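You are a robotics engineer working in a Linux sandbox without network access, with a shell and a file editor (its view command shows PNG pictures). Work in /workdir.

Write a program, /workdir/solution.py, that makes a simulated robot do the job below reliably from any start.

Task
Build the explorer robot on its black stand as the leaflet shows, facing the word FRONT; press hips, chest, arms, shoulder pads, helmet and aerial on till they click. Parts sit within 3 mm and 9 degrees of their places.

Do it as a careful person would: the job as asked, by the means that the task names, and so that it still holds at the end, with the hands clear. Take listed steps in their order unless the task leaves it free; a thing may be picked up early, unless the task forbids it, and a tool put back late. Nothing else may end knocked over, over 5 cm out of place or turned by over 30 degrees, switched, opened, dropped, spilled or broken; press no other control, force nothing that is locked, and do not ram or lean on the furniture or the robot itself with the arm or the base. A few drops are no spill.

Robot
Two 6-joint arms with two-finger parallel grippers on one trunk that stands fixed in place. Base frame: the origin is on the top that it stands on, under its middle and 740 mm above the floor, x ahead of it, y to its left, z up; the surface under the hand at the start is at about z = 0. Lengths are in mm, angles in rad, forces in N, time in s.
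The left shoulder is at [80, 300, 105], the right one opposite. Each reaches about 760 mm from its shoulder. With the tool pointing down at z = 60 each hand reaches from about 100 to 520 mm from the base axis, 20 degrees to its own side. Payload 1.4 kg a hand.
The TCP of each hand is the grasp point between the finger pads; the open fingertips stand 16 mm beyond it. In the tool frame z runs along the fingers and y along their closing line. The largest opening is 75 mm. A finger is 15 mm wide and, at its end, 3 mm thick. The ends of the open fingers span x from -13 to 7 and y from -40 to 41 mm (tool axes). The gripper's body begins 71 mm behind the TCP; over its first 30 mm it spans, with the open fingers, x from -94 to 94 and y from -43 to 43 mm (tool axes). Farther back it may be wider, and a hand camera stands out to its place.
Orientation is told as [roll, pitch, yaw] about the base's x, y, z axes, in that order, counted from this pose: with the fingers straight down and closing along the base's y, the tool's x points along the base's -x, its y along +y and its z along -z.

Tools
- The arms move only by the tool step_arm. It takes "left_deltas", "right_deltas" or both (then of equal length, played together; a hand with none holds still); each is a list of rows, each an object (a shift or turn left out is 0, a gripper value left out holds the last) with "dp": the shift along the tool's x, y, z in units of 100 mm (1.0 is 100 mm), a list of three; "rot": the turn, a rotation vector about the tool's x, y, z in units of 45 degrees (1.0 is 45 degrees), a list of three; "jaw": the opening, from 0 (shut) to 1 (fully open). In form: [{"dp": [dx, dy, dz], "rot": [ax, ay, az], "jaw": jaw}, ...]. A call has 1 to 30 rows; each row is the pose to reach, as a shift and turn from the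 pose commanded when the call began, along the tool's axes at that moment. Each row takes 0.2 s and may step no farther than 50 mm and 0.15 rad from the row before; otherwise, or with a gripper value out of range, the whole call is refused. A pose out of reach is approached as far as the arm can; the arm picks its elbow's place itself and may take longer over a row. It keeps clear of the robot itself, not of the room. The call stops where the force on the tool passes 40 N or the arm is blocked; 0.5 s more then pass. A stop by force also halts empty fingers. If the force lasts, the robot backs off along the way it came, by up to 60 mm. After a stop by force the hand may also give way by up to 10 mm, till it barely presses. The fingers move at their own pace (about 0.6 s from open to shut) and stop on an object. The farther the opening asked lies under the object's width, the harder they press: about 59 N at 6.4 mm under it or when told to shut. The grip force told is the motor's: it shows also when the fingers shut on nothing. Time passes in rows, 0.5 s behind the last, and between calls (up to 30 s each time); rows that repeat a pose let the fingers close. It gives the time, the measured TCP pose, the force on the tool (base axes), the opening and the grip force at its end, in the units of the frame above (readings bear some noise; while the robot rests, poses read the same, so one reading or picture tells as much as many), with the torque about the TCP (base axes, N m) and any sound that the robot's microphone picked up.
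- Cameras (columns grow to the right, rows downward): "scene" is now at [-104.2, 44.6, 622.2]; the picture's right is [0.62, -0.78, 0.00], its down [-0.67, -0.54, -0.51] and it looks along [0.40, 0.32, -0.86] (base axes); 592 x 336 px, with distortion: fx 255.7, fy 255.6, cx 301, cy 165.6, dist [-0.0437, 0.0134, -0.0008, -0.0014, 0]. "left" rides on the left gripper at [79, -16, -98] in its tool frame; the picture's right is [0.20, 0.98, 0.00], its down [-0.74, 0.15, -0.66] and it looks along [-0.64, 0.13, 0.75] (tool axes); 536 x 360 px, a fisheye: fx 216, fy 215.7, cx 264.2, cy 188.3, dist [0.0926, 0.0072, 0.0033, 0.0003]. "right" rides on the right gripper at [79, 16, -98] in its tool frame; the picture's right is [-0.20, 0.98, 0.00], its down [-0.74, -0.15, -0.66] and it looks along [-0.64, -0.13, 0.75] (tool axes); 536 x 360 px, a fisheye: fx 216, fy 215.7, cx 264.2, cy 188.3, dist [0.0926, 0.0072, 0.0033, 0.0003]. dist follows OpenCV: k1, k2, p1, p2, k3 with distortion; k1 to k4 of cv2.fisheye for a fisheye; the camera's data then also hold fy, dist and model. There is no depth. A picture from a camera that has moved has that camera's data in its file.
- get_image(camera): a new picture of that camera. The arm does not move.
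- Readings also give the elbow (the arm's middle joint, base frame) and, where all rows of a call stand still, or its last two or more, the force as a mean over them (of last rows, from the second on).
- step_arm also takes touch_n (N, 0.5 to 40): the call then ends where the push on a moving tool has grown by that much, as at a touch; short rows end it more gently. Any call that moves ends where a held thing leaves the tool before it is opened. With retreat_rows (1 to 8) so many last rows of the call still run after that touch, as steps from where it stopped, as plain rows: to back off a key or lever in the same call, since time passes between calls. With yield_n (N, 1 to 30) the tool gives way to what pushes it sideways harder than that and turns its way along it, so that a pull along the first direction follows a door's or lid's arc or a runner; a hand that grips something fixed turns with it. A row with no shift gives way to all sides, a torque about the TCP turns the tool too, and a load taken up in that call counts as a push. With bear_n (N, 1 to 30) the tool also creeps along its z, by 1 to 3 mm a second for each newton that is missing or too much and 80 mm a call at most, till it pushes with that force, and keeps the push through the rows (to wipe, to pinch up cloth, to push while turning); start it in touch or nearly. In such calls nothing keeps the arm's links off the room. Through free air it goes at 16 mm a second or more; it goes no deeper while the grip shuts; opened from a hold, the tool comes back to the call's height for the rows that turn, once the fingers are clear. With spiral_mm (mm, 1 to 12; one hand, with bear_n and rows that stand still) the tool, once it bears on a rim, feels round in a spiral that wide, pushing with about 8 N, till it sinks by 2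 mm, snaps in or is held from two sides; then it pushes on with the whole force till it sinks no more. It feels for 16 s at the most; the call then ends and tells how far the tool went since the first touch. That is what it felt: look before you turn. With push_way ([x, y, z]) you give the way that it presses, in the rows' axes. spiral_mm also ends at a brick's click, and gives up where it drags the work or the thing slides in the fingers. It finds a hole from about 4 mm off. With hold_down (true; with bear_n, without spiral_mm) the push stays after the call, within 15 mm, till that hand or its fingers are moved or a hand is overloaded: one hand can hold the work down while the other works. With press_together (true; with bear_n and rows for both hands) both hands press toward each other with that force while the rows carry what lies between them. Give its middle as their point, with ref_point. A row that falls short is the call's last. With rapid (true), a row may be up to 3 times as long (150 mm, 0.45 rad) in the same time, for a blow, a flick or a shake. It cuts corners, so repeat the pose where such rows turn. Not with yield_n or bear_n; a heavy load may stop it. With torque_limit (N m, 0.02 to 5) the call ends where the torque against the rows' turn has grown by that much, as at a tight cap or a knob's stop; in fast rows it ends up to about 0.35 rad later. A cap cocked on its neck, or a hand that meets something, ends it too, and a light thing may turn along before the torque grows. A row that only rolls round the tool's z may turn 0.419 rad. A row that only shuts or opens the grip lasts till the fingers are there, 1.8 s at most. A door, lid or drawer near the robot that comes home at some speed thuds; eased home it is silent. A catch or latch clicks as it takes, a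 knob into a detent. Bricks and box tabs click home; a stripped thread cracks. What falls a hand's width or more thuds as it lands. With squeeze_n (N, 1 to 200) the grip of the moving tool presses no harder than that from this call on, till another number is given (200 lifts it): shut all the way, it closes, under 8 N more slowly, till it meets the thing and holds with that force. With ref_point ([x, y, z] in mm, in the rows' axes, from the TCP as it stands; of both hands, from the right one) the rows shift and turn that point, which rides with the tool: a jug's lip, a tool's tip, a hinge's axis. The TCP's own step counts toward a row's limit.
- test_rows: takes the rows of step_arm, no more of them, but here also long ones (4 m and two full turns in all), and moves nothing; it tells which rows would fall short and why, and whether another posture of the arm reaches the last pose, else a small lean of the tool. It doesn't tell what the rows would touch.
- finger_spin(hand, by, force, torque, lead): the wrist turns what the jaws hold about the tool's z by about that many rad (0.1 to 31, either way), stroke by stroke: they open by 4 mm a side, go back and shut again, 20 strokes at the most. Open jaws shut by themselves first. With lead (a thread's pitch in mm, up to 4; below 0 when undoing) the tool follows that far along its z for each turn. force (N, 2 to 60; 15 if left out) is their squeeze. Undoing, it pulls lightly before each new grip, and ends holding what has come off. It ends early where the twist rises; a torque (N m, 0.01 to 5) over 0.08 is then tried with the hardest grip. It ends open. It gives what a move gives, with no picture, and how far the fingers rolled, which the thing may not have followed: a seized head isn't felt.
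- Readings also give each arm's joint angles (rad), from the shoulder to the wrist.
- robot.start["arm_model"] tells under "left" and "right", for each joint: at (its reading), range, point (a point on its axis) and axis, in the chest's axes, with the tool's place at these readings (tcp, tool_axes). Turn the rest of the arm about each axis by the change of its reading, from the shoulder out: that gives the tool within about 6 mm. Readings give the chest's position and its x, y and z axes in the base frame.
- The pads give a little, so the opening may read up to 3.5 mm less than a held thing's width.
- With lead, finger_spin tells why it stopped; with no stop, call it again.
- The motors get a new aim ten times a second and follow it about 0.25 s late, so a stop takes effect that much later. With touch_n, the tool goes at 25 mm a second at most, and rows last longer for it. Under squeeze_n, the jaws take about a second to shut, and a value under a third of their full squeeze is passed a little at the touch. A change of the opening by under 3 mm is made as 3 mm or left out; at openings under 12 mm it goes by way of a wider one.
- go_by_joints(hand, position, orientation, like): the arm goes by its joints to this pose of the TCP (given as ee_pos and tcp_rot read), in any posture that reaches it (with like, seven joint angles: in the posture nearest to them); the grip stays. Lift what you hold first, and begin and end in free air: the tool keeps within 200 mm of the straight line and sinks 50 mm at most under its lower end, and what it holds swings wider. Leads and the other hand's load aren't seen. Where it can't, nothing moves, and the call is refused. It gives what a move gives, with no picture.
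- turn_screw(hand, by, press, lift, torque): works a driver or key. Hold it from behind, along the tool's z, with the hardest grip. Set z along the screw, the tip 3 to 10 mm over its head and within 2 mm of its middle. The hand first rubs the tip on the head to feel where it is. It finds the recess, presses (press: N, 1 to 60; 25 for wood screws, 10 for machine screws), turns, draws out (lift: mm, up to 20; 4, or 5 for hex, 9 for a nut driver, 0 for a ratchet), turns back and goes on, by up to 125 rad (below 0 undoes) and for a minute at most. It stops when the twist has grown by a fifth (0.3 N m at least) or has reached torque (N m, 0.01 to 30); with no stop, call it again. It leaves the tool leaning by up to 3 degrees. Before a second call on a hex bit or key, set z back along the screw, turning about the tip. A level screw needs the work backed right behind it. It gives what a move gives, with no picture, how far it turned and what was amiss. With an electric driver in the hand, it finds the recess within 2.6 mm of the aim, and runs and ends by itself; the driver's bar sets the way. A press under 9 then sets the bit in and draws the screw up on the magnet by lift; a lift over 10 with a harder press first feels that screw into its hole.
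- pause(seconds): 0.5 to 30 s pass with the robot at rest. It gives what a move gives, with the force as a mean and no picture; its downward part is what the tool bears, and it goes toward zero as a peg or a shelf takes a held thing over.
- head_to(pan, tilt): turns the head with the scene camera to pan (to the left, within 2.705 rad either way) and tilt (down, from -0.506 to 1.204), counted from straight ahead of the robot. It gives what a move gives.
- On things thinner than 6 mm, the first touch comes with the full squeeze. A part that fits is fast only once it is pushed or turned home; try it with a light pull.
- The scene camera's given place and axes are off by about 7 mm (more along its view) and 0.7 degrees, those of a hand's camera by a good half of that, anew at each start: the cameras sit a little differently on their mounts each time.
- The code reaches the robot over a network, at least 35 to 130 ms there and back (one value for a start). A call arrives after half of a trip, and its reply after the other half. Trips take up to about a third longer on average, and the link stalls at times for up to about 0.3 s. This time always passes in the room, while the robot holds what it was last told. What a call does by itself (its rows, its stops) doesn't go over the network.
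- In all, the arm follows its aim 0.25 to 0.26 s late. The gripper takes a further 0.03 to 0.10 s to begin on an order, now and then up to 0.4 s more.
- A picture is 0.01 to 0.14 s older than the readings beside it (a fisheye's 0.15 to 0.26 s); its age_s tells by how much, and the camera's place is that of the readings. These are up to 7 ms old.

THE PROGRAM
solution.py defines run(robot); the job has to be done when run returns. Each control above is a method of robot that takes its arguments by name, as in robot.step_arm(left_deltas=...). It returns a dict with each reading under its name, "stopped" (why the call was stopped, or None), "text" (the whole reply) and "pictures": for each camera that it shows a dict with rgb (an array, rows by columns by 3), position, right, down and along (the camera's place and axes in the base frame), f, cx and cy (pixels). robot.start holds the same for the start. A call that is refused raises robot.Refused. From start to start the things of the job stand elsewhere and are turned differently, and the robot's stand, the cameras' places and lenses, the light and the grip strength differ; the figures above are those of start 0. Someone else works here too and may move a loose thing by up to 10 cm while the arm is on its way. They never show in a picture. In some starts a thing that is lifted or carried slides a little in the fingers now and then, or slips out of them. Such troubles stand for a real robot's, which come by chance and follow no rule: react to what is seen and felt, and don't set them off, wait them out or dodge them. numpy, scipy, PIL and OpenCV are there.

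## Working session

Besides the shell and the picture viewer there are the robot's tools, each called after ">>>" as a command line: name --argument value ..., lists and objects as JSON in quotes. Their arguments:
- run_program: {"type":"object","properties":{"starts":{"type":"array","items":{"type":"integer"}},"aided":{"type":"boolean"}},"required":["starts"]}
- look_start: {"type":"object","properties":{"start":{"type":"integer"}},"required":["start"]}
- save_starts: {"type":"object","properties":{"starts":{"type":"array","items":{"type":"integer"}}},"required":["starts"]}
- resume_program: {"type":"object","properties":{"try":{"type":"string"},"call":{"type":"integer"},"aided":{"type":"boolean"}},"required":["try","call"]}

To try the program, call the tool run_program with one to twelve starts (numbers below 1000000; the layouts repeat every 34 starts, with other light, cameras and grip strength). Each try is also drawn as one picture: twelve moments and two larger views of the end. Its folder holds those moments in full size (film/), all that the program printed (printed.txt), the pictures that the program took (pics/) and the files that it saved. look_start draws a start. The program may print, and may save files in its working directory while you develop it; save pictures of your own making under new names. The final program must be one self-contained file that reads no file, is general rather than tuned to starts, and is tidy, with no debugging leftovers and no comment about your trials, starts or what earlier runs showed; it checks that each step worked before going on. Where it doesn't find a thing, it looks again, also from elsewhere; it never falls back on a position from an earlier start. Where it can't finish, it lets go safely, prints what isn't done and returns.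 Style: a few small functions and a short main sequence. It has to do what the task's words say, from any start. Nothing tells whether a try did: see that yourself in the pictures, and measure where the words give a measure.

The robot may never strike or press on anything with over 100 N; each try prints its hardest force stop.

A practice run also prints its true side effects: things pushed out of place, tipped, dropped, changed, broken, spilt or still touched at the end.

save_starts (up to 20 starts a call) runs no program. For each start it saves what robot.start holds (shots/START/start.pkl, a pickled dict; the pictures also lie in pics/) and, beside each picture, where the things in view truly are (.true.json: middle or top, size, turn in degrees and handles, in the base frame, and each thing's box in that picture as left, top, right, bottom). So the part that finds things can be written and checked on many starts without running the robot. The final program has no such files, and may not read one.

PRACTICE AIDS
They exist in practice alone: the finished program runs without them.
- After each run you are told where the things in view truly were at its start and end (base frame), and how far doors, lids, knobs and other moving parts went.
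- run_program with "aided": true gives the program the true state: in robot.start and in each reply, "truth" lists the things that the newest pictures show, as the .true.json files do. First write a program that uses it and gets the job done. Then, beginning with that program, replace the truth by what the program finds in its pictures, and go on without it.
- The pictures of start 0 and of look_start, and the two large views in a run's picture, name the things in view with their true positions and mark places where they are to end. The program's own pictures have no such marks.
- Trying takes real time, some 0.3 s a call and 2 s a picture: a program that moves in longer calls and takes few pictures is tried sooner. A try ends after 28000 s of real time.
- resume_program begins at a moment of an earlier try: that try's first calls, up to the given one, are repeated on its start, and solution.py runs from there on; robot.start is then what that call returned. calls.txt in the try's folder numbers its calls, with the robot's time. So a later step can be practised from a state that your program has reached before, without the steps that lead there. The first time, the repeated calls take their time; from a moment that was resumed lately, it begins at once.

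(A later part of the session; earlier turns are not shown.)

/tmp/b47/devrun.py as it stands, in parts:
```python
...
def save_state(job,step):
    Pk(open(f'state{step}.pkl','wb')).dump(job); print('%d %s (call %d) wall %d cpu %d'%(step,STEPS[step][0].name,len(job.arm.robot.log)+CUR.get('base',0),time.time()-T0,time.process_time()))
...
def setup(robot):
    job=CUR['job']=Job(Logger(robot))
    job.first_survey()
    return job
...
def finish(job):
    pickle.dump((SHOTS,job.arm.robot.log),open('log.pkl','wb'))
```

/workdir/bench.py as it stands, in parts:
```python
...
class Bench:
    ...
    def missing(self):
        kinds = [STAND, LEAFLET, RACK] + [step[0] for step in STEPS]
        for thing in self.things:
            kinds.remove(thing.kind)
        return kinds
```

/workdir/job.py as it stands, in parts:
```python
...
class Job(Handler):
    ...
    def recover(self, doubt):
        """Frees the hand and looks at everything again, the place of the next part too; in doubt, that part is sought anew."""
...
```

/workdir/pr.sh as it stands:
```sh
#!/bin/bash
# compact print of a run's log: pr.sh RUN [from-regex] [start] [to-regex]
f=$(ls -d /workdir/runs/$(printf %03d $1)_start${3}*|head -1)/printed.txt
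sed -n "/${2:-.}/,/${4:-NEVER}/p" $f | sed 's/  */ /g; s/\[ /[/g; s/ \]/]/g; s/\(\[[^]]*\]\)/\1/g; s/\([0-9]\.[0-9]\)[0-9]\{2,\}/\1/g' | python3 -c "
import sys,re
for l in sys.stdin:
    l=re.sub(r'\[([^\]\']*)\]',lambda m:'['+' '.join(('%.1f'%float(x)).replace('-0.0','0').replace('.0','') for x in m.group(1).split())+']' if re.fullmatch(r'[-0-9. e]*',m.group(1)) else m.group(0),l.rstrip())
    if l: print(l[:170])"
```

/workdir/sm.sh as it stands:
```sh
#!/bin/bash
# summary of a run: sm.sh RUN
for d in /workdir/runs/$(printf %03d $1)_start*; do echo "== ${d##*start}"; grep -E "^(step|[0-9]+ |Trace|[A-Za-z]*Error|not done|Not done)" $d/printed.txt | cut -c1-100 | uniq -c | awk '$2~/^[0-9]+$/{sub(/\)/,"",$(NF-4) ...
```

>>> run_program --starts '[54,22,23,24]'

```text
start 54: the program ran to its end; ended at 2063 s after 961 calls; force stops 0; side effects: none; picture: runs/056_start54/film.png
truly, at the start (base frame, mm): purple boot middle [318.0, 596.0, 8.0], turned -108.0 degrees; white shin middle [229.0, 489.0, 22.0], turned -104.0 degrees; grey thigh middle [406.0, 647.0, 18.0], turned -126.0 degrees; purple boot middle [173.0, 376.0, 8.0], turned -93.0 degrees; white shin middle [336.0, 376.0, 22.0], turned -91.0 degrees; grey thigh middle [375.0, 308.0, 18.0], turned -43.0 degrees; black waist middle [281.0, 678.0, 8.0], turned -82.0 degrees; blue air tank middle [324.0, 215.0, 23.0], turned -77.0 degrees; blue air tank middle [335.0, 168.0, 23.0], turned -115.0 degrees; grey backpack middle [319.0, 276.0, 11.0], turned -86.0 degrees; flag middle [422.0, 112.0, 47.0], turned -90.0 degrees; yellow lantern middle [358.0, 128.0, 33.0], turned -90.0 degrees; white hip block middle [165.0, 590.0, 25.0], turned -117.0 degrees; purple chest middle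 [519.0, 691.0, 29.0], turned -126.0 degrees; white arm middle [144.0, 687.0, 38.0], turned -100.0 degrees; white arm middle [148.0, 201.0, 38.0], turned -111.0 degrees
truly, at the end (base frame, mm): purple boot middle [322.0, 501.0, 24.0], turned -91.0 degrees; white shin middle [328.0, 459.0, 54.0], turned -91.0 degrees; grey thigh middle [330.0, 501.0, 94.0], turned 179.0 degrees; purple boot middle [322.0, 459.0, 24.0], turned -91.0 degrees; white shin middle [328.0, 501.0, 54.0], turned -91.0 degrees; grey thigh middle [330.0, 459.0, 94.0], turned -1.0 degrees; black waist middle [330.0, 480.0, 140.0], turned -90.0 degrees; blue air tank middle [360.0, 462.0, 190.0], turned -85.0 degrees; flag middle [286.0, 525.0, 165.0], turned -93.0 degrees; yellow lantern middle [284.0, 424.0, 149.0], turned -46.0 degrees; white hip block middle [328.0, 480.0, 137.0], turned -90.0 degrees; purple chest middle [341.0, 480.0, 178.0], turned -91.0 degrees; white arm middle [309.0, 530.0, 154.0], turned -91.0 degrees; white arm middle [307.0, 431.0, 154.0], turned -91.0 degrees; orange shoulder pad middle [331.0, 519.0, 200.0], turned -91.0 degrees; orange shoulder pad middle [329.0, 441.0, 200.0], turned -90.0 degrees
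aces 3 -6.86
  plan 7.5707192 w 8 lean 48.28
  seen flag 0.18 [-1.5  -1.02 -0.06  1.8   0.13 -4.29]
  rod 0.33 [ 1.26  1.58  0.37  1.03 -0.86  0.18] [-0.03  0.02 -0.01] [-0.01 -0.06  1.  ]
   short [-2.9   1.45  1.08]
   short [-2.16  0.35  0.61]
  gripped -1.0 share 0.26 in hand [ 1.41 -1.63 -1.28 11.18 -0.17  8.13]
  turn -6.0 0
  down [-0.22 -0.31 -0.27] [-1.2 -0.2  0.1] rot [ 0.03 -0.25  0.14]
  mounted 0.18 [ 0.68 -0.2  -1.58  0.23  0.72 -3.58]
  faces 3 -5.72
step 20: the flag cannot be brought to its place

found 23 missing [] []
  plan 10.1236925 w 8 lean 54.83
  seen flag 0.16 [ 1.32  0.9  -0.01  0.21 -0.57  3.3 ]
  rod 0.35 [-0.37 -0.39 -0.12 -0.37 -0.81  2.68] [ 0.01  0.14 -0.01] [-0.01 -0.05  1.  ]
   short [-1.15 -0.48 -0.14]
  gripped -1.0 share 0.13 in hand [ 0.99  0.28 -1.27 -3.82  0.47 -2.05]
  turn 0.0 0
  down [-0.69 -0.19 -0.15] [-0.2 -1.7  0.8] rot [-0.63  0.45  0.19]
  mounted 0.23 [-0.04  0.21 -0.36  0.   -0.04 -0.34]
  faces 3 -4.88
the explorer robot is built

start 22: the program ran to its end; ended at 1147 s after 501 calls; force stops 0; side effects: none; picture: runs/056_start22/film.png
truly, at the start (base frame, mm): purple boot middle [383.0, 368.0, 8.0], turned -119.0 degrees; white shin middle [500.0, 356.0, 22.0], turned -121.0 degrees; grey thigh middle [609.0, 298.0, 18.0], turned -174.0 degrees; purple boot middle [307.0, 354.0, 8.0], turned -117.0 degrees; white shin middle [321.0, 165.0, 22.0], turned -125.0 degrees; grey thigh middle [368.0, 112.0, 18.0], turned -107.0 degrees; black waist middle [588.0, 425.0, 8.0], turned -172.0 degrees; blue air tank middle [288.0, 124.0, 23.0], turned -165.0 degrees; blue air tank middle [260.0, 70.0, 23.0], turned -172.0 degrees; grey backpack middle [247.0, 146.0, 11.0], turned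 -132.0 degrees; flag middle [236.0, -78.0, 47.0], turned -135.0 degrees; yellow lantern middle [202.0, -21.0, 33.0], turned -135.0 degrees; white hip block middle [548.0, 498.0, 25.0], turned -104.0 degrees; purple chest middle [713.0, 266.0, 29.0], turned -119.0 degrees; white arm middle [452.0, 544.0, 38.0], turned -110.0 degrees; white arm middle [98.0, 116.0, 38.0], turned -140.0 degrees
truly, at the end (base frame, mm): purple boot middle [441.0, 268.0, 24.0], turned -135.0 degrees; white shin middle [445.0, 264.0, 54.0], turned -135.0 degrees; grey thigh middle [416.0, 233.0, 94.0], turned 134.0 degrees; purple boot middle [411.0, 238.0, 24.0], turned -134.0 degrees; white shin middle [416.0, 234.0, 54.0], turned -135.0 degrees; blue air tank middle [288.0, 124.0, 23.0], turned -165.0 degrees; blue air tank middle [260.0, 70.0, 23.0], turned -172.0 degrees; grey backpack middle [247.0, 146.0, 11.0], turned -132.0 degrees; flag middle [236.0, -78.0, 47.0], turned -135.0 degrees; yellow lantern middle [202.0, -21.0, 33.0], turned -135.0 degrees; white hip block middle [430.0, 249.0, 137.0], turned -135.0 degrees; purple chest middle [713.0, 266.0, 29.0], turned -119.0 degrees; white arm middle [452.0, 544.0, 38.0], turned -110.0 degrees; white arm middle [98.0, 116.0, 38.0], turned -140.0 degrees; orange shoulder pad middle [186.0, 239.0, 8.0], turned -128.0 degrees; orange shoulder pad middle [223.0, 213.0, 8.0], turned -136.0 degrees
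 (call 217) wall 329 cpu 74
found 23 missing [] []
step 9: the chest cannot be brought to its place

found 23 missing [] []
step 9: the chest cannot be brought to its place

found 23 missing [] [('chest', 702.0, 270.0, [0.0, 0.0, 1.0])]
step 9: the chest cannot be brought to its place

found 23 missing [] []
step 9: the chest cannot be brought to its place

found 23 missing [] []
step 9: the chest cannot be brought to its place

found 23 missing [] [('chest', 702.0, 270.0, [0.0, 0.0, 1.0])]
step 9: the chest cannot be brought to its place

found 23 missing [] []
step 9: the chest cannot be brought to its place

found 23 missing [] []
step 9: the chest cannot be brought to its place

found 23 missing [] [('chest', 702.0, 270.0, [0.0, 0.0, 1.0])]
step 9: the chest cannot be brought to its place

found 23 missing [] []
step 9: the chest cannot be brought to its place

not mounted: chest, right arm, left arm, shoulder pad, shoulder pad, backpack, tank, tank, helmet, aerial, lantern, flag

start 23: the program ran to its end; ended at 1598 s after 726 calls; force stops 0; side effects: none; picture: runs/056_start23/film.png
truly, at the start (base frame, mm): purple boot middle [314.0, 426.0, 8.0], turned -137.0 degrees; white shin middle [390.0, 403.0, 22.0], turned -110.0 degrees; grey thigh middle [544.0, 299.0, 18.0], turned 174.0 degrees; purple boot middle [250.0, 355.0, 8.0], turned -105.0 degrees; white shin middle [438.0, 128.0, 22.0], turned -155.0 degrees; grey thigh middle [372.0, 100.0, 18.0], turned -109.0 degrees; black waist middle [480.0, 428.0, 8.0], turned -142.0 degrees; blue air tank middle [343.0, 51.0, 23.0], turned -168.0 degrees; blue air tank middle [304.0, -27.0, 23.0], turned -160.0 degrees; grey backpack middle [297.0, 145.0, 11.0], turned -101.0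 degrees; flag middle [236.0, -78.0, 47.0], turned -135.0 degrees; yellow lantern middle [202.0, -21.0, 33.0], turned -135.0 degrees; white hip block middle [538.0, 474.0, 25.0], turned -122.0 degrees; purple chest middle [638.0, 385.0, 29.0], turned -130.0 degrees; white arm middle [629.0, 529.0, 38.0], turned -169.0 degrees; white arm middle [140.0, 28.0, 38.0], turned -142.0 degrees
truly, at the end (base frame, mm): purple boot middle [441.0, 268.0, 24.0], turned -135.0 degrees; white shin middle [445.0, 263.0, 54.0], turned -135.0 degrees; grey thigh middle [446.0, 262.0, 94.0], turned 135.0 degrees; purple boot middle [411.0, 238.0, 24.0], turned -135.0 degrees; white shin middle [415.0, 234.0, 54.0], turned -135.0 degrees; blue air tank middle [468.0, 236.0, 190.0], turned -174.0 degrees; flag middle [236.0, -78.0, 47.0], turned -135.0 degrees; yellow lantern middle [202.0, -21.0, 33.0], turned -135.0 degrees; white hip block middle [430.0, 249.0, 137.0], turned -135.0 degrees; purple chest middle [440.0, 239.0, 178.0], turned -135.0 degrees; white arm middle [451.0, 298.0, 154.0], turned -136.0 degrees; white arm middle [381.0, 229.0, 154.0], turned -137.0 degrees; orange shoulder pad middle [459.0, 275.0, 200.0], turned -137.0 degrees; orange aerial middle [818.0, 314.0, 14.0], turned -113.0 degrees; figure stand middle [429.0, 250.0, 62.0], turned -135.0 degrees; leaflet middle [615.0, 77.0, 133.0], turned -137.0 degrees
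[ 0.2 -0.1 19. ] 7 0
  mounted 0.33 [-0.33 -0.22  0.16 -0.03 -0.08  1.11]
17 aerial (call 469) wall 692 cpu 137
step 18: the aerial cannot be brought to its place

found 23 missing [] []
step 18: the aerial cannot be brought to its place

found 23 missing [] [('aerial', 827.0, 276.0, [0.0, -0.0, 1.0])]
step 18: the aerial cannot be brought to its place

found 23 missing [] []
step 18: the aerial cannot be brought to its place

found 23 missing [] []
step 18: the aerial cannot be brought to its place

found 23 missing [] [('aerial', 828.0, 277.0, [0.0, 0.0, 1.0])]
step 18: the aerial cannot be brought to its place

found 23 missing [] []
step 18: the aerial cannot be brought to its place

found 23 missing [] []
step 18: the aerial cannot be brought to its place

found 23 missing [] [('aerial', 826.0, 276.0, [-0.0, 0.0, 1.0])]
step 18: the aerial cannot be brought to its place

found 23 missing [] []
step 18: the aerial cannot be brought to its place

not mounted: aerial, lantern, flag

start 24: the program ran to its end; ended at 2826 s after 1325 calls; force stops 0; side effects: none; picture: runs/056_start24/film.png
truly, at the start (base frame, mm): purple boot middle [490.0, 429.0, 8.0], turned -103.0 degrees; white shin middle [384.0, 364.0, 22.0], turned -150.0 degrees; grey thigh middle [572.0, 293.0, 18.0], turned -120.0 degrees; purple boot middle [230.0, 261.0, 8.0], turned -104.0 degrees; white shin middle [338.0, 311.0, 22.0], turned -154.0 degrees; grey thigh middle [320.0, 121.0, 18.0], turned -109.0 degrees; black waist middle [561.0, 400.0, 8.0], turned -164.0 degrees; blue air tank middle [351.0, 58.0, 23.0], turned -143.0 degrees; blue air tank middle [320.0, -56.0, 23.0], turned -118.0 degrees; grey backpack middle [233.0, 105.0, 11.0], turned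 -163.0 degrees; flag middle [236.0, -78.0, 47.0], turned -135.0 degrees; yellow lantern middle [202.0, -21.0, 33.0], turned -135.0 degrees; white hip block middle [355.0, 482.0, 25.0], turned -136.0 degrees; purple chest middle [669.0, 373.0, 29.0], turned -136.0 degrees; white arm middle [565.0, 590.0, 38.0], turned -111.0 degrees; white arm middle [107.0, 81.0, 38.0], turned -107.0 degrees
truly, at the end (base frame, mm): purple boot middle [441.0, 268.0, 24.0], turned -135.0 degrees; white shin middle [416.0, 234.0, 54.0], turned -135.0 degrees; grey thigh middle [417.0, 233.0, 94.0], turned -135.0 degrees; purple boot middle [411.0, 238.0, 24.0], turned -135.0 degrees; white shin middle [445.0, 263.0, 54.0], turned -135.0 degrees; grey thigh middle [447.0, 262.0, 94.0], turned -135.0 degrees; black waist middle [431.0, 248.0, 140.0], turned -136.0 degrees; flag middle [236.0, -78.0, 47.0], turned -135.0 degrees; yellow lantern middle [202.0, -21.0, 33.0], turned -135.0 degrees; white hip block middle [430.0, 249.0, 137.0], turned -136.0 degrees; purple chest middle [440.0, 239.0, 178.0], turned -134.0 degrees; white arm middle [450.0, 298.0, 154.0], turned -133.0 degrees; orange shoulder pad middle [459.0, 276.0, 200.0], turned -136.0 degrees; orange aerial middle [815.0, 370.0, 14.0], turned -120.0 degrees; figure stand middle [429.0, 250.0, 62.0], turned -135.0 degrees; leaflet middle [550.0, 62.0, 133.0], turned -136.0 degrees
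0.2 -1.  20.1] 7 0
  mounted 0.36 [-0.14 -0.17  0.18 -0.02 -0.1   0.58]
17 aerial (call 1074) wall 1524 cpu 376
step 18: the aerial cannot be brought to its place

found 23 missing [] []
step 18: the aerial cannot be brought to its place

found 23 missing [] [('aerial', 814.0, 357.0, [0.0, 0.0, 1.0])]
step 18: the aerial cannot be brought to its place

found 23 missing [] []
step 18: the aerial cannot be brought to its place

found 23 missing [] []
step 18: the aerial cannot be brought to its place

found 23 missing [] [('aerial', 813.0, 357.0, [-0.0, -0.0, 1.0])]
step 18: the aerial cannot be brought to its place

found 23 missing [] []
step 18: the aerial cannot be brought to its place

found 23 missing [] []
step 18: the aerial cannot be brought to its place

found 23 missing [] [('aerial', 814.0, 357.0, [0.0, 0.0, 1.0])]
step 18: the aerial cannot be brought to its place

found 23 missing [] []
step 18: the aerial cannot be brought to its place

not mounted: aerial, lantern, flag
```

```bash
cd /workdir && cat > solution.py <<'E'
import sys; sys.path.insert(0,'/workdir')
from devrun import *
def run(robot):
    job=setup(robot)
    if job.missing(): job.recover(False)
    save_state(job,0); finish(job); print(' '*1500)
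E
./sm.sh 56; ./pr.sh 56 "^6 " 24 "^17 " | grep -E "^[0-9]|pinch|carried|crept|^step|found" | cut -c1-140 | head -70
```

```text
== 22
0:26 1:44 2:62 3:82 4:101 5:119 6:139 7:199 8:217 
    step 9: the chest cannot be brought to its place x10

== 23
0:26 1:45 2:65 3:86 4:105 5:123 6:142 7:167 8:185 9:211 10:292 11:339 12:364 13:389 14:408 15:428 16:446 17:469 
    step 18: the aerial cannot be brought to its place x10

== 24
0:26 1:45 2:75 3:95 
    step 4: stopped in row 6 (left hand): the held thing left the tool; the commanded pose is now the me

    step 4: the shin cannot be brought to its place x2

    step 4: the shin or a part near it is not where it was
4:482 5:501 6:519 7:582 8:599 9:650 
    step 10: stopped in row 5 (left hand): the held thing left the tool; the commanded pose is now the m

    step 10: stopped in row 22 (left hand): the held thing left the tool; the commanded pose is now the

    step 10: the right arm is not home
10:874 11:922 12:948 13:989 14:1008 15:1033 16:1051 17:1074 
    step 18: the aerial cannot be brought to its place x10

== 54
0:26 
    step 1: stopped in row 8 (left hand): the held thing left the tool; the commanded pose is now the me
1:83 2:114 3:134 4:154 5:171 6:188 7:247 8:266 9:293 10:323 11:374 12:398 13:423 14:443 15:464 16:485 
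    step 17: stopped in row 15 (left hand): the held thing left the tool; the commanded pose is now the
17:597 18:620 19:639 
    step 20: the grip on the flag is wrong

    step 20: no flag is to be seen

    step 20: the grip on the flag is wrong

    step 20: the flag cannot be brought to its place

6 hips (call 519) wall 705 cpu 213
found 23 missing [] [('helmet', 648.0, 531.0, [0.0, -0.0, 1.0])]
 crept [-1.5 1.2 0.3]
 pinch helmet 4.87 tilt 0.13 tip z 10.73 31.4 33.0 by 126.0 miss [-1.4 1.5 0.1]
 carried 32.6 15.0 [-0.6 0.9 0.9]
found 23 missing [] [('helmet', 539.0, 465.0, [-0.0, 0.0, 1.0])]
7 waist (call 582) wall 784 cpu 230
8 chest (call 599) wall 804 cpu 232
9 right arm (call 650) wall 886 cpu 236
step 10: stopped in row 5 (left hand): the held thing left the tool; the commanded pose is now the measured one
found 23 missing [] [('right arm', 381.0, 568.0, [-1.0, -0.0, 0.3])]
step 10: stopped in row 22 (left hand): the held thing left the tool; the commanded pose is now the measured one
found 23 missing [] [('right arm', 343.0, 468.0, [1.0, -0.0, -0.0])]
step 10: the right arm is not home
found 23 missing [] [('right arm', 533.0, 327.0, [1.0, 0.0, -0.0])]
10 left arm (call 874) wall 1219 cpu 326
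11 shoulder pad (call 922) wall 1277 cpu 335
12 shoulder pad (call 948) wall 1311 cpu 338
13 backpack (call 989) wall 1382 cpu 353
14 tank (call 1008) wall 1410 cpu 357
15 tank (call 1033) wall 1457 cpu 366
16 helmet (call 1051) wall 1488 cpu 373
17 aerial (call 1074) wall 1524 cpu 376
```

>>> run_program --starts '[19,25,26,27,28,29,30,31,32,33]' --aided true

```text
start 19: the program ran to its end; ended at 27 s after 26 calls; force stops 0; side effects: none; picture: runs/057_start19/film.png
truly, at the start (base frame, mm): purple boot middle [487.0, 381.0, 8.0], turned -153.0 degrees; white shin middle [395.0, 353.0, 22.0], turned -105.0 degrees; grey thigh middle [588.0, 352.0, 18.0], turned -169.0 degrees; purple boot middle [276.0, 202.0, 8.0], turned -142.0 degrees; white shin middle [310.0, 290.0, 22.0], turned -178.0 degrees; grey thigh middle [381.0, 98.0, 18.0], turned -147.0 degrees; black waist middle [558.0, 472.0, 8.0], turned -130.0 degrees; blue air tank middle [405.0, 138.0, 23.0], turned -127.0 degrees; blue air tank middle [310.0, 38.0, 23.0], turned -140.0 degrees; grey backpack middle [243.0, 109.0, 11.0], turned -155.0 degrees; flag middle [236.0, -78.0, 47.0], turned -135.0 degrees; yellow lantern middle [202.0, -21.0, 33.0], turned -135.0 degrees; white hip block middle [651.0, 426.0, 25.0], turned -107.0 degrees; purple chest middle [673.0, 261.0, 29.0], turned -174.0 degrees; white arm middle [529.0, 598.0, 38.0], turned -109.0 degrees; white arm middle [138.0, 107.0, 38.0], turned -123.0 degrees
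truly, at the end (base frame, mm): purple boot middle [487.0, 381.0, 8.0], turned -153.0 degrees; white shin middle [395.0, 353.0, 22.0], turned -105.0 degrees; grey thigh middle [588.0, 352.0, 18.0], turned -169.0 degrees; purple boot middle [276.0, 202.0, 8.0], turned -142.0 degrees; white shin middle [310.0, 290.0, 22.0], turned -178.0 degrees; grey thigh middle [381.0, 98.0, 18.0], turned -147.0 degrees; black waist middle [558.0, 472.0, 8.0], turned -130.0 degrees; blue air tank middle [405.0, 138.0, 23.0], turned -127.0 degrees; blue air tank middle [310.0, 38.0, 23.0], turned -140.0 degrees; grey backpack middle [243.0, 109.0, 11.0], turned -155.0 degrees; flag middle [236.0, -78.0, 47.0], turned -135.0 degrees; yellow lantern middle [202.0, -21.0, 33.0], turned -135.0 degrees; white hip block middle [651.0, 426.0, 25.0], turned -107.0 degrees; purple chest middle [673.0, 261.0, 29.0], turned -174.0 degrees; white arm middle [138.0, 107.0, 38.0], turned -123.0 degrees; orange shoulder pad middle [165.0, 257.0, 8.0], turned -115.0 degrees
found 23 missing [] []
0 boot (call 26) wall 155 cpu 30

start 25: the program ran to its end; ended at 26 s after 26 calls; force stops 0; side effects: none; picture: runs/057_start25/film.png
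truly, at the start (base frame, mm): purple boot middle [458.0, 392.0, 8.0], turned -150.0 degrees; white shin middle [387.0, 345.0, 22.0], turned -94.0 degrees; grey thigh middle [567.0, 348.0, 18.0], turned -143.0 degrees; purple boot middle [276.0, 237.0, 8.0], turned -165.0 degrees; white shin middle [306.0, 157.0, 22.0], turned -144.0 degrees; grey thigh middle [347.0, 185.0, 18.0], turned -138.0 degrees; black waist middle [587.0, 412.0, 8.0], turned -164.0 degrees; blue air tank middle [415.0, 105.0, 23.0], turned -134.0 degrees; blue air tank middle [278.0, -26.0, 23.0], turned -138.0 degrees; grey backpack middle [235.0, 102.0, 11.0], turned -104.0 degrees; flag middle [236.0, -78.0, 47.0], turned -135.0 degrees; yellow lantern middle [202.0, -21.0, 33.0], turned -135.0 degrees; white hip block middle [491.0, 488.0, 25.0], turned -128.0 degrees; purple chest middle [702.0, 279.0, 29.0], turned -128.0 degrees; white arm middle [673.0, 434.0, 38.0], turned -164.0 degrees; white arm middle [141.0, 84.0, 38.0], turned -129.0 degrees
truly, at the end (base frame, mm): purple boot middle [458.0, 392.0, 8.0], turned -150.0 degrees; white shin middle [387.0, 345.0, 22.0], turned -94.0 degrees; grey thigh middle [567.0, 348.0, 18.0], turned -143.0 degrees; purple boot middle [276.0, 237.0, 8.0], turned -165.0 degrees; white shin middle [306.0, 157.0, 22.0], turned -144.0 degrees; grey thigh middle [347.0, 185.0, 18.0], turned -138.0 degrees; black waist middle [587.0, 412.0, 8.0], turned -164.0 degrees; blue air tank middle [415.0, 105.0, 23.0], turned -134.0 degrees; blue air tank middle [278.0, -26.0, 23.0], turned -138.0 degrees; grey backpack middle [235.0, 102.0, 11.0], turned -104.0 degrees; flag middle [236.0, -78.0, 47.0], turned -135.0 degrees; yellow lantern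 middle [202.0, -21.0, 33.0], turned -135.0 degrees; white hip block middle [491.0, 488.0, 25.0], turned -128.0 degrees; purple chest middle [702.0, 279.0, 29.0], turned -128.0 degrees; white arm middle [673.0, 434.0, 38.0], turned -164.0 degrees; white arm middle [141.0, 84.0, 38.0], turned -129.0 degrees
found 23 missing [] []
0 boot (call 26) wall 154 cpu 29

start 26: the program ran to its end; ended at 28 s after 26 calls; force stops 0; side effects: none; picture: runs/057_start26/film.png
truly, at the start (base frame, mm): purple boot middle [478.0, 363.0, 8.0], turned -111.0 degrees; white shin middle [375.0, 340.0, 22.0], turned -126.0 degrees; grey thigh middle [579.0, 320.0, 18.0], turned -119.0 degrees; purple boot middle [255.0, 226.0, 8.0], turned -131.0 degrees; white shin middle [330.0, 153.0, 22.0], turned -168.0 degrees; grey thigh middle [391.0, 115.0, 18.0], turned -120.0 degrees; black waist middle [438.0, 417.0, 8.0], turned -153.0 degrees; blue air tank middle [342.0, 38.0, 23.0], turned -143.0 degrees; blue air tank middle [188.0, 33.0, 23.0], turned -151.0 degrees; grey backpack middle [265.0, 93.0, 11.0], turned -111.0 degrees; flag middle [236.0, -78.0, 47.0], turned -135.0 degrees; yellow lantern middle [202.0, -21.0, 33.0], turned -135.0 degrees; white hip block middle [393.0, 478.0, 25.0], turned -140.0 degrees; purple chest middle [638.0, 376.0, 29.0], turned -133.0 degrees; white arm middle [589.0, 568.0, 38.0], turned -137.0 degrees; white arm middle [128.0, 70.0, 38.0], turned -99.0 degrees
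truly, at the end (base frame, mm): purple boot middle [478.0, 363.0, 8.0], turned -111.0 degrees; white shin middle [375.0, 340.0, 22.0], turned -126.0 degrees; grey thigh middle [579.0, 320.0, 18.0], turned -119.0 degrees; purple boot middle [255.0, 226.0, 8.0], turned -131.0 degrees; white shin middle [330.0, 153.0, 22.0], turned -168.0 degrees; grey thigh middle [391.0, 115.0, 18.0], turned -120.0 degrees; black waist middle [438.0, 417.0, 8.0], turned -153.0 degrees; blue air tank middle [342.0, 38.0, 23.0], turned -143.0 degrees; blue air tank middle [188.0, 33.0, 23.0], turned -151.0 degrees; grey backpack middle [265.0, 93.0, 11.0], turned -111.0 degrees; flag middle [236.0, -78.0, 47.0], turned -135.0 degrees; yellow lantern middle [202.0, -21.0, 33.0], turned -135.0 degrees; white hip block middle [393.0, 478.0, 25.0], turned -140.0 degrees; purple chest middle [638.0, 376.0, 29.0], turned -133.0 degrees; white arm middle [589.0, 568.0, 38.0], turned -137.0 degrees; white arm middle [128.0, 70.0, 38.0], turned -99.0 degrees
found 23 missing [] []
0 boot (call 26) wall 152 cpu 29

start 27: the program ran to its end; ended at 25 s after 26 calls; force stops 0; side effects: none; picture: runs/057_start27/film.png
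truly, at the start (base frame, mm): purple boot middle [471.0, 377.0, 8.0], turned -114.0 degrees; white shin middle [373.0, 384.0, 22.0], turned -142.0 degrees; grey thigh middle [557.0, 304.0, 18.0], turned -163.0 degrees; purple boot middle [257.0, 311.0, 8.0], turned -98.0 degrees; white shin middle [344.0, 157.0, 22.0], turned -175.0 degrees; grey thigh middle [392.0, 113.0, 18.0], turned -113.0 degrees; black waist middle [532.0, 483.0, 8.0], turned -112.0 degrees; blue air tank middle [306.0, 79.0, 23.0], turned -144.0 degrees; blue air tank middle [335.0, 7.0, 23.0], turned -111.0 degrees; grey backpack middle [264.0, 109.0, 11.0], turned -122.0 degrees; flag middle [236.0, -78.0, 47.0], turned -135.0 degrees; yellow lantern middle [202.0, -21.0, 33.0], turned -135.0 degrees; white hip block middle [370.0, 496.0, 25.0], turned -150.0 degrees; purple chest middle [634.0, 342.0, 29.0], turned -132.0 degrees; white arm middle [581.0, 531.0, 38.0], turned -163.0 degrees; white arm middle [182.0, 51.0, 38.0], turned -101.0 degrees
truly, at the end (base frame, mm): purple boot middle [471.0, 377.0, 8.0], turned -114.0 degrees; white shin middle [373.0, 384.0, 22.0], turned -142.0 degrees; grey thigh middle [557.0, 304.0, 18.0], turned -163.0 degrees; purple boot middle [257.0, 311.0, 8.0], turned -98.0 degrees; white shin middle [344.0, 157.0, 22.0], turned -175.0 degrees; grey thigh middle [392.0, 113.0, 18.0], turned -113.0 degrees; black waist middle [532.0, 483.0, 8.0], turned -112.0 degrees; blue air tank middle [306.0, 79.0, 23.0], turned -144.0 degrees; blue air tank middle [335.0, 7.0, 23.0], turned -111.0 degrees; grey backpack middle [264.0, 109.0, 11.0], turned -122.0 degrees; flag middle [236.0, -78.0, 47.0], turned -135.0 degrees; yellow lantern middle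 [202.0, -21.0, 33.0], turned -135.0 degrees; purple chest middle [634.0, 342.0, 29.0], turned -132.0 degrees; white arm middle [581.0, 531.0, 38.0], turned -163.0 degrees; white arm middle [182.0, 51.0, 38.0], turned -101.0 degrees; orange shoulder pad middle [278.0, 213.0, 8.0], turned -132.0 degrees
found 23 missing [] []
0 boot (call 26) wall 146 cpu 29

start 28: the program ran to its end; ended at 25 s after 26 calls; force stops 0; side effects: none; picture: runs/057_start28/film.png
truly, at the start (base frame, mm): purple boot middle [486.0, 421.0, 8.0], turned -103.0 degrees; white shin middle [389.0, 338.0, 22.0], turned -122.0 degrees; grey thigh middle [526.0, 216.0, 18.0], turned -119.0 degrees; purple boot middle [231.0, 315.0, 8.0], turned -130.0 degrees; white shin middle [301.0, 277.0, 22.0], turned -151.0 degrees; grey thigh middle [477.0, 137.0, 18.0], turned -111.0 degrees; black waist middle [547.0, 474.0, 8.0], turned -139.0 degrees; blue air tank middle [374.0, 97.0, 23.0], turned -167.0 degrees; blue air tank middle [361.0, -38.0, 23.0], turned -161.0 degrees; grey backpack middle [255.0, 70.0, 11.0], turned -161.0 degrees; flag middle [236.0, -78.0, 47.0], turned -135.0 degrees; yellow lantern middle [202.0, -21.0, 33.0], turned -135.0 degrees; white hip block middle [617.0, 467.0, 25.0], turned -134.0 degrees; purple chest middle [652.0, 331.0, 29.0], turned -131.0 degrees; white arm middle [555.0, 569.0, 38.0], turned -126.0 degrees; white arm middle [146.0, 249.0, 38.0], turned -165.0 degrees
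truly, at the end (base frame, mm): purple boot middle [486.0, 421.0, 8.0], turned -103.0 degrees; white shin middle [389.0, 338.0, 22.0], turned -122.0 degrees; grey thigh middle [526.0, 216.0, 18.0], turned -119.0 degrees; purple boot middle [231.0, 315.0, 8.0], turned -130.0 degrees; white shin middle [301.0, 277.0, 22.0], turned -151.0 degrees; grey thigh middle [477.0, 137.0, 18.0], turned -111.0 degrees; black waist middle [547.0, 474.0, 8.0], turned -139.0 degrees; blue air tank middle [374.0, 97.0, 23.0], turned -167.0 degrees; blue air tank middle [361.0, -38.0, 23.0], turned -161.0 degrees; grey backpack middle [255.0, 70.0, 11.0], turned -161.0 degrees; flag middle [236.0, -78.0, 47.0], turned -135.0 degrees; yellow lantern middle [202.0, -21.0, 33.0], turned -135.0 degrees; white hip block middle [617.0, 467.0, 25.0], turned -134.0 degrees; purple chest middle [652.0, 331.0, 29.0], turned -131.0 degrees; white arm middle [555.0, 569.0, 38.0], turned -126.0 degrees; white arm middle [146.0, 249.0, 38.0], turned -165.0 degrees
found 23 missing [] []
0 boot (call 26) wall 142 cpu 29

start 29: the program ran to its end; ended at 26 s after 26 calls; force stops 0; side effects: none; picture: runs/057_start29/film.png
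truly, at the start (base frame, mm): purple boot middle [424.0, 455.0, 8.0], turned -109.0 degrees; white shin middle [406.0, 362.0, 22.0], turned -114.0 degrees; grey thigh middle [508.0, 349.0, 18.0], turned 177.0 degrees; purple boot middle [310.0, 219.0, 8.0], turned -139.0 degrees; white shin middle [339.0, 140.0, 22.0], turned -146.0 degrees; grey thigh middle [377.0, 81.0, 18.0], turned -104.0 degrees; blue air tank middle [285.0, 59.0, 23.0], turned -130.0 degrees; blue air tank middle [279.0, 182.0, 23.0], turned -135.0 degrees; grey backpack middle [245.0, 135.0, 11.0], turned -103.0 degrees; flag middle [236.0, -78.0, 47.0], turned -135.0 degrees; yellow lantern middle [202.0, -21.0, 33.0], turned -135.0 degrees; white hip block middle [540.0, 510.0, 25.0], turned -104.0 degrees; purple chest middle [672.0, 361.0, 29.0], turned -144.0 degrees; white arm middle [463.0, 560.0, 38.0], turned -172.0 degrees; white arm middle [177.0, 256.0, 38.0], turned -163.0 degrees; orange shoulder pad middle [220.0, 192.0, 8.0], turned -142.0 degrees
truly, at the end (base frame, mm): purple boot middle [424.0, 455.0, 8.0], turned -109.0 degrees; white shin middle [406.0, 362.0, 22.0], turned -114.0 degrees; grey thigh middle [508.0, 349.0, 18.0], turned 177.0 degrees; purple boot middle [310.0, 219.0, 8.0], turned -139.0 degrees; white shin middle [339.0, 140.0, 22.0], turned -146.0 degrees; grey thigh middle [377.0, 81.0, 18.0], turned -104.0 degrees; black waist middle [595.0, 441.0, 8.0], turned -149.0 degrees; blue air tank middle [285.0, 59.0, 23.0], turned -130.0 degrees; blue air tank middle [279.0, 182.0, 23.0], turned -135.0 degrees; grey backpack middle [245.0, 135.0, 11.0], turned -103.0 degrees; flag middle [236.0, -78.0, 47.0], turned -135.0 degrees; yellow lantern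 middle [202.0, -21.0, 33.0], turned -135.0 degrees; white hip block middle [540.0, 510.0, 25.0], turned -104.0 degrees; purple chest middle [672.0, 361.0, 29.0], turned -144.0 degrees; white arm middle [463.0, 560.0, 38.0], turned -172.0 degrees; white arm middle [177.0, 256.0, 38.0], turned -163.0 degrees
found 23 missing [] []
0 boot (call 26) wall 154 cpu 29

start 30: the program ran to its end; ended at 27 s after 26 calls; force stops 0; side effects: none; picture: runs/057_start30/film.png
truly, at the start (base frame, mm): purple boot middle [504.0, 367.0, 8.0], turned -119.0 degrees; white shin middle [400.0, 386.0, 22.0], turned -141.0 degrees; grey thigh middle [547.0, 311.0, 18.0], turned -161.0 degrees; purple boot middle [283.0, 292.0, 8.0], turned -106.0 degrees; white shin middle [340.0, 163.0, 22.0], turned -152.0 degrees; grey thigh middle [398.0, 69.0, 18.0], turned -138.0 degrees; black waist middle [593.0, 266.0, 8.0], turned -117.0 degrees; blue air tank middle [345.0, 79.0, 23.0], turned -148.0 degrees; blue air tank middle [275.0, -11.0, 23.0], turned -148.0 degrees; grey backpack middle [267.0, 101.0, 11.0], turned -122.0 degrees; flag middle [236.0, -78.0, 47.0], turned -135.0 degrees; yellow lantern middle [202.0, -21.0, 33.0], turned -135.0 degrees; white hip block middle [488.0, 488.0, 25.0], turned -121.0 degrees; purple chest middle [647.0, 358.0, 29.0], turned -158.0 degrees; white arm middle [613.0, 565.0, 38.0], turned -145.0 degrees; white arm middle [154.0, 88.0, 38.0], turned -107.0 degrees
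truly, at the end (base frame, mm): purple boot middle [504.0, 367.0, 8.0], turned -119.0 degrees; white shin middle [400.0, 386.0, 22.0], turned -141.0 degrees; grey thigh middle [547.0, 311.0, 18.0], turned -161.0 degrees; purple boot middle [283.0, 292.0, 8.0], turned -106.0 degrees; white shin middle [340.0, 163.0, 22.0], turned -152.0 degrees; grey thigh middle [398.0, 69.0, 18.0], turned -138.0 degrees; black waist middle [593.0, 266.0, 8.0], turned -117.0 degrees; blue air tank middle [345.0, 79.0, 23.0], turned -148.0 degrees; blue air tank middle [275.0, -11.0, 23.0], turned -148.0 degrees; grey backpack middle [267.0, 101.0, 11.0], turned -122.0 degrees; flag middle [236.0, -78.0, 47.0], turned -135.0 degrees; yellow lantern middle [202.0, -21.0, 33.0], turned -135.0 degrees; white hip block middle [488.0, 488.0, 25.0], turned -121.0 degrees; purple chest middle [647.0, 358.0, 29.0], turned -158.0 degrees; white arm middle [613.0, 565.0, 38.0], turned -145.0 degrees; white arm middle [154.0, 88.0, 38.0], turned -107.0 degrees
found 23 missing [] []
0 boot (call 26) wall 146 cpu 31

start 31: the program ran to its end; ended at 28 s after 26 calls; force stops 0; side effects: none; picture: runs/057_start31/film.png
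truly, at the start (base frame, mm): purple boot middle [350.0, 439.0, 8.0], turned -161.0 degrees; white shin middle [538.0, 221.0, 22.0], turned -152.0 degrees; grey thigh middle [554.0, 310.0, 18.0], turned -142.0 degrees; purple boot middle [274.0, 321.0, 8.0], turned -96.0 degrees; white shin middle [334.0, 345.0, 22.0], turned -136.0 degrees; grey thigh middle [414.0, 69.0, 18.0], turned -154.0 degrees; black waist middle [437.0, 405.0, 8.0], turned -131.0 degrees; blue air tank middle [343.0, 38.0, 23.0], turned -155.0 degrees; blue air tank middle [317.0, 122.0, 23.0], turned -104.0 degrees; grey backpack middle [231.0, 72.0, 11.0], turned -103.0 degrees; flag middle [236.0, -78.0, 47.0], turned -135.0 degrees; yellow lantern middle [202.0, -21.0, 33.0], turned -135.0 degrees; white hip block middle [441.0, 505.0, 25.0], turned -130.0 degrees; purple chest middle [638.0, 356.0, 29.0], turned -122.0 degrees; white arm middle [569.0, 546.0, 38.0], turned -145.0 degrees; white arm middle [139.0, 35.0, 38.0], turned -130.0 degrees
truly, at the end (base frame, mm): purple boot middle [350.0, 439.0, 8.0], turned -161.0 degrees; white shin middle [538.0, 221.0, 22.0], turned -152.0 degrees; grey thigh middle [554.0, 310.0, 18.0], turned -142.0 degrees; purple boot middle [274.0, 321.0, 8.0], turned -96.0 degrees; white shin middle [334.0, 345.0, 22.0], turned -136.0 degrees; grey thigh middle [414.0, 69.0, 18.0], turned -154.0 degrees; black waist middle [437.0, 405.0, 8.0], turned -131.0 degrees; blue air tank middle [343.0, 38.0, 23.0], turned -155.0 degrees; blue air tank middle [317.0, 122.0, 23.0], turned -104.0 degrees; grey backpack middle [231.0, 72.0, 11.0], turned -103.0 degrees; flag middle [236.0, -78.0, 47.0], turned -135.0 degrees; yellow lantern middle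 [202.0, -21.0, 33.0], turned -135.0 degrees; white hip block middle [441.0, 505.0, 25.0], turned -130.0 degrees; purple chest middle [638.0, 356.0, 29.0], turned -122.0 degrees; white arm middle [569.0, 546.0, 38.0], turned -145.0 degrees; white arm middle [139.0, 35.0, 38.0], turned -130.0 degrees
found 23 missing [] []
0 boot (call 26) wall 155 cpu 29

start 32: the program ran to its end; ended at 27 s after 26 calls; force stops 0; side effects: none; picture: runs/057_start32/film.png
truly, at the start (base frame, mm): purple boot middle [447.0, 455.0, 8.0], turned -130.0 degrees; white shin middle [419.0, 361.0, 22.0], turned -130.0 degrees; grey thigh middle [522.0, 186.0, 18.0], turned -137.0 degrees; purple boot middle [225.0, 273.0, 8.0], turned -119.0 degrees; white shin middle [323.0, 323.0, 22.0], turned -130.0 degrees; grey thigh middle [400.0, 65.0, 18.0], turned -118.0 degrees; black waist middle [524.0, 458.0, 8.0], turned -170.0 degrees; blue air tank middle [304.0, 83.0, 23.0], turned -108.0 degrees; blue air tank middle [306.0, -15.0, 23.0], turned -148.0 degrees; grey backpack middle [339.0, 138.0, 11.0], turned -149.0 degrees; flag middle [236.0, -78.0, 47.0], turned -135.0 degrees; yellow lantern middle [202.0, -21.0, 33.0], turned -135.0 degrees; white hip block middle [398.0, 511.0, 25.0], turned -102.0 degrees; purple chest middle [665.0, 343.0, 29.0], turned -136.0 degrees; white arm middle [610.0, 545.0, 38.0], turned -121.0 degrees; white arm middle [143.0, 232.0, 38.0], turned -111.0 degrees
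truly, at the end (base frame, mm): purple boot middle [447.0, 455.0, 8.0], turned -130.0 degrees; white shin middle [419.0, 361.0, 22.0], turned -130.0 degrees; grey thigh middle [522.0, 186.0, 18.0], turned -137.0 degrees; purple boot middle [225.0, 273.0, 8.0], turned -119.0 degrees; white shin middle [323.0, 323.0, 22.0], turned -130.0 degrees; grey thigh middle [400.0, 65.0, 18.0], turned -118.0 degrees; black waist middle [524.0, 458.0, 8.0], turned -170.0 degrees; blue air tank middle [304.0, 83.0, 23.0], turned -108.0 degrees; blue air tank middle [306.0, -15.0, 23.0], turned -148.0 degrees; grey backpack middle [339.0, 138.0, 11.0], turned -149.0 degrees; flag middle [236.0, -78.0, 47.0], turned -135.0 degrees; yellow lantern middle [202.0, -21.0, 33.0], turned -135.0 degrees; white hip block middle [398.0, 511.0, 25.0], turned -102.0 degrees; purple chest middle [665.0, 343.0, 29.0], turned -136.0 degrees; white arm middle [610.0, 545.0, 38.0], turned -121.0 degrees; white arm middle [143.0, 232.0, 38.0], turned -111.0 degrees
found 23 missing [] []
0 boot (call 26) wall 157 cpu 31

start 33: the program ran to its end; ended at 27 s after 26 calls; force stops 0; side effects: none; picture: runs/057_start33/film.png
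truly, at the start (base frame, mm): purple boot middle [307.0, 395.0, 8.0], turned -167.0 degrees; white shin middle [544.0, 221.0, 22.0], turned -148.0 degrees; grey thigh middle [499.0, 400.0, 18.0], turned -164.0 degrees; purple boot middle [270.0, 235.0, 8.0], turned -97.0 degrees; white shin middle [305.0, 160.0, 22.0], turned -128.0 degrees; grey thigh middle [366.0, 101.0, 18.0], turned -148.0 degrees; black waist middle [429.0, 420.0, 8.0], turned -148.0 degrees; blue air tank middle [310.0, 39.0, 23.0], turned -105.0 degrees; blue air tank middle [389.0, 30.0, 23.0], turned -148.0 degrees; grey backpack middle [256.0, 73.0, 11.0], turned -162.0 degrees; flag middle [236.0, -78.0, 47.0], turned -135.0 degrees; yellow lantern middle [202.0, -21.0, 33.0], turned -135.0 degrees; white hip block middle [367.0, 453.0, 25.0], turned -115.0 degrees; purple chest middle [626.0, 354.0, 29.0], turned -131.0 degrees; white arm middle [624.0, 544.0, 38.0], turned -170.0 degrees; white arm middle [154.0, 56.0, 38.0], turned -121.0 degrees
truly, at the end (base frame, mm): purple boot middle [307.0, 395.0, 8.0], turned -167.0 degrees; white shin middle [544.0, 221.0, 22.0], turned -148.0 degrees; grey thigh middle [499.0, 400.0, 18.0], turned -164.0 degrees; purple boot middle [270.0, 235.0, 8.0], turned -97.0 degrees; white shin middle [305.0, 160.0, 22.0], turned -128.0 degrees; grey thigh middle [366.0, 101.0, 18.0], turned -148.0 degrees; black waist middle [429.0, 420.0, 8.0], turned -148.0 degrees; blue air tank middle [310.0, 39.0, 23.0], turned -105.0 degrees; blue air tank middle [389.0, 30.0, 23.0], turned -148.0 degrees; grey backpack middle [256.0, 73.0, 11.0], turned -162.0 degrees; flag middle [236.0, -78.0, 47.0], turned -135.0 degrees; yellow lantern middle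 [202.0, -21.0, 33.0], turned -135.0 degrees; white hip block middle [367.0, 453.0, 25.0], turned -115.0 degrees; purple chest middle [626.0, 354.0, 29.0], turned -131.0 degrees; white arm middle [624.0, 544.0, 38.0], turned -170.0 degrees; white arm middle [154.0, 56.0, 38.0], turned -121.0 degrees
found 23 missing [] []
0 boot (call 26) wall 153 cpu 30
```

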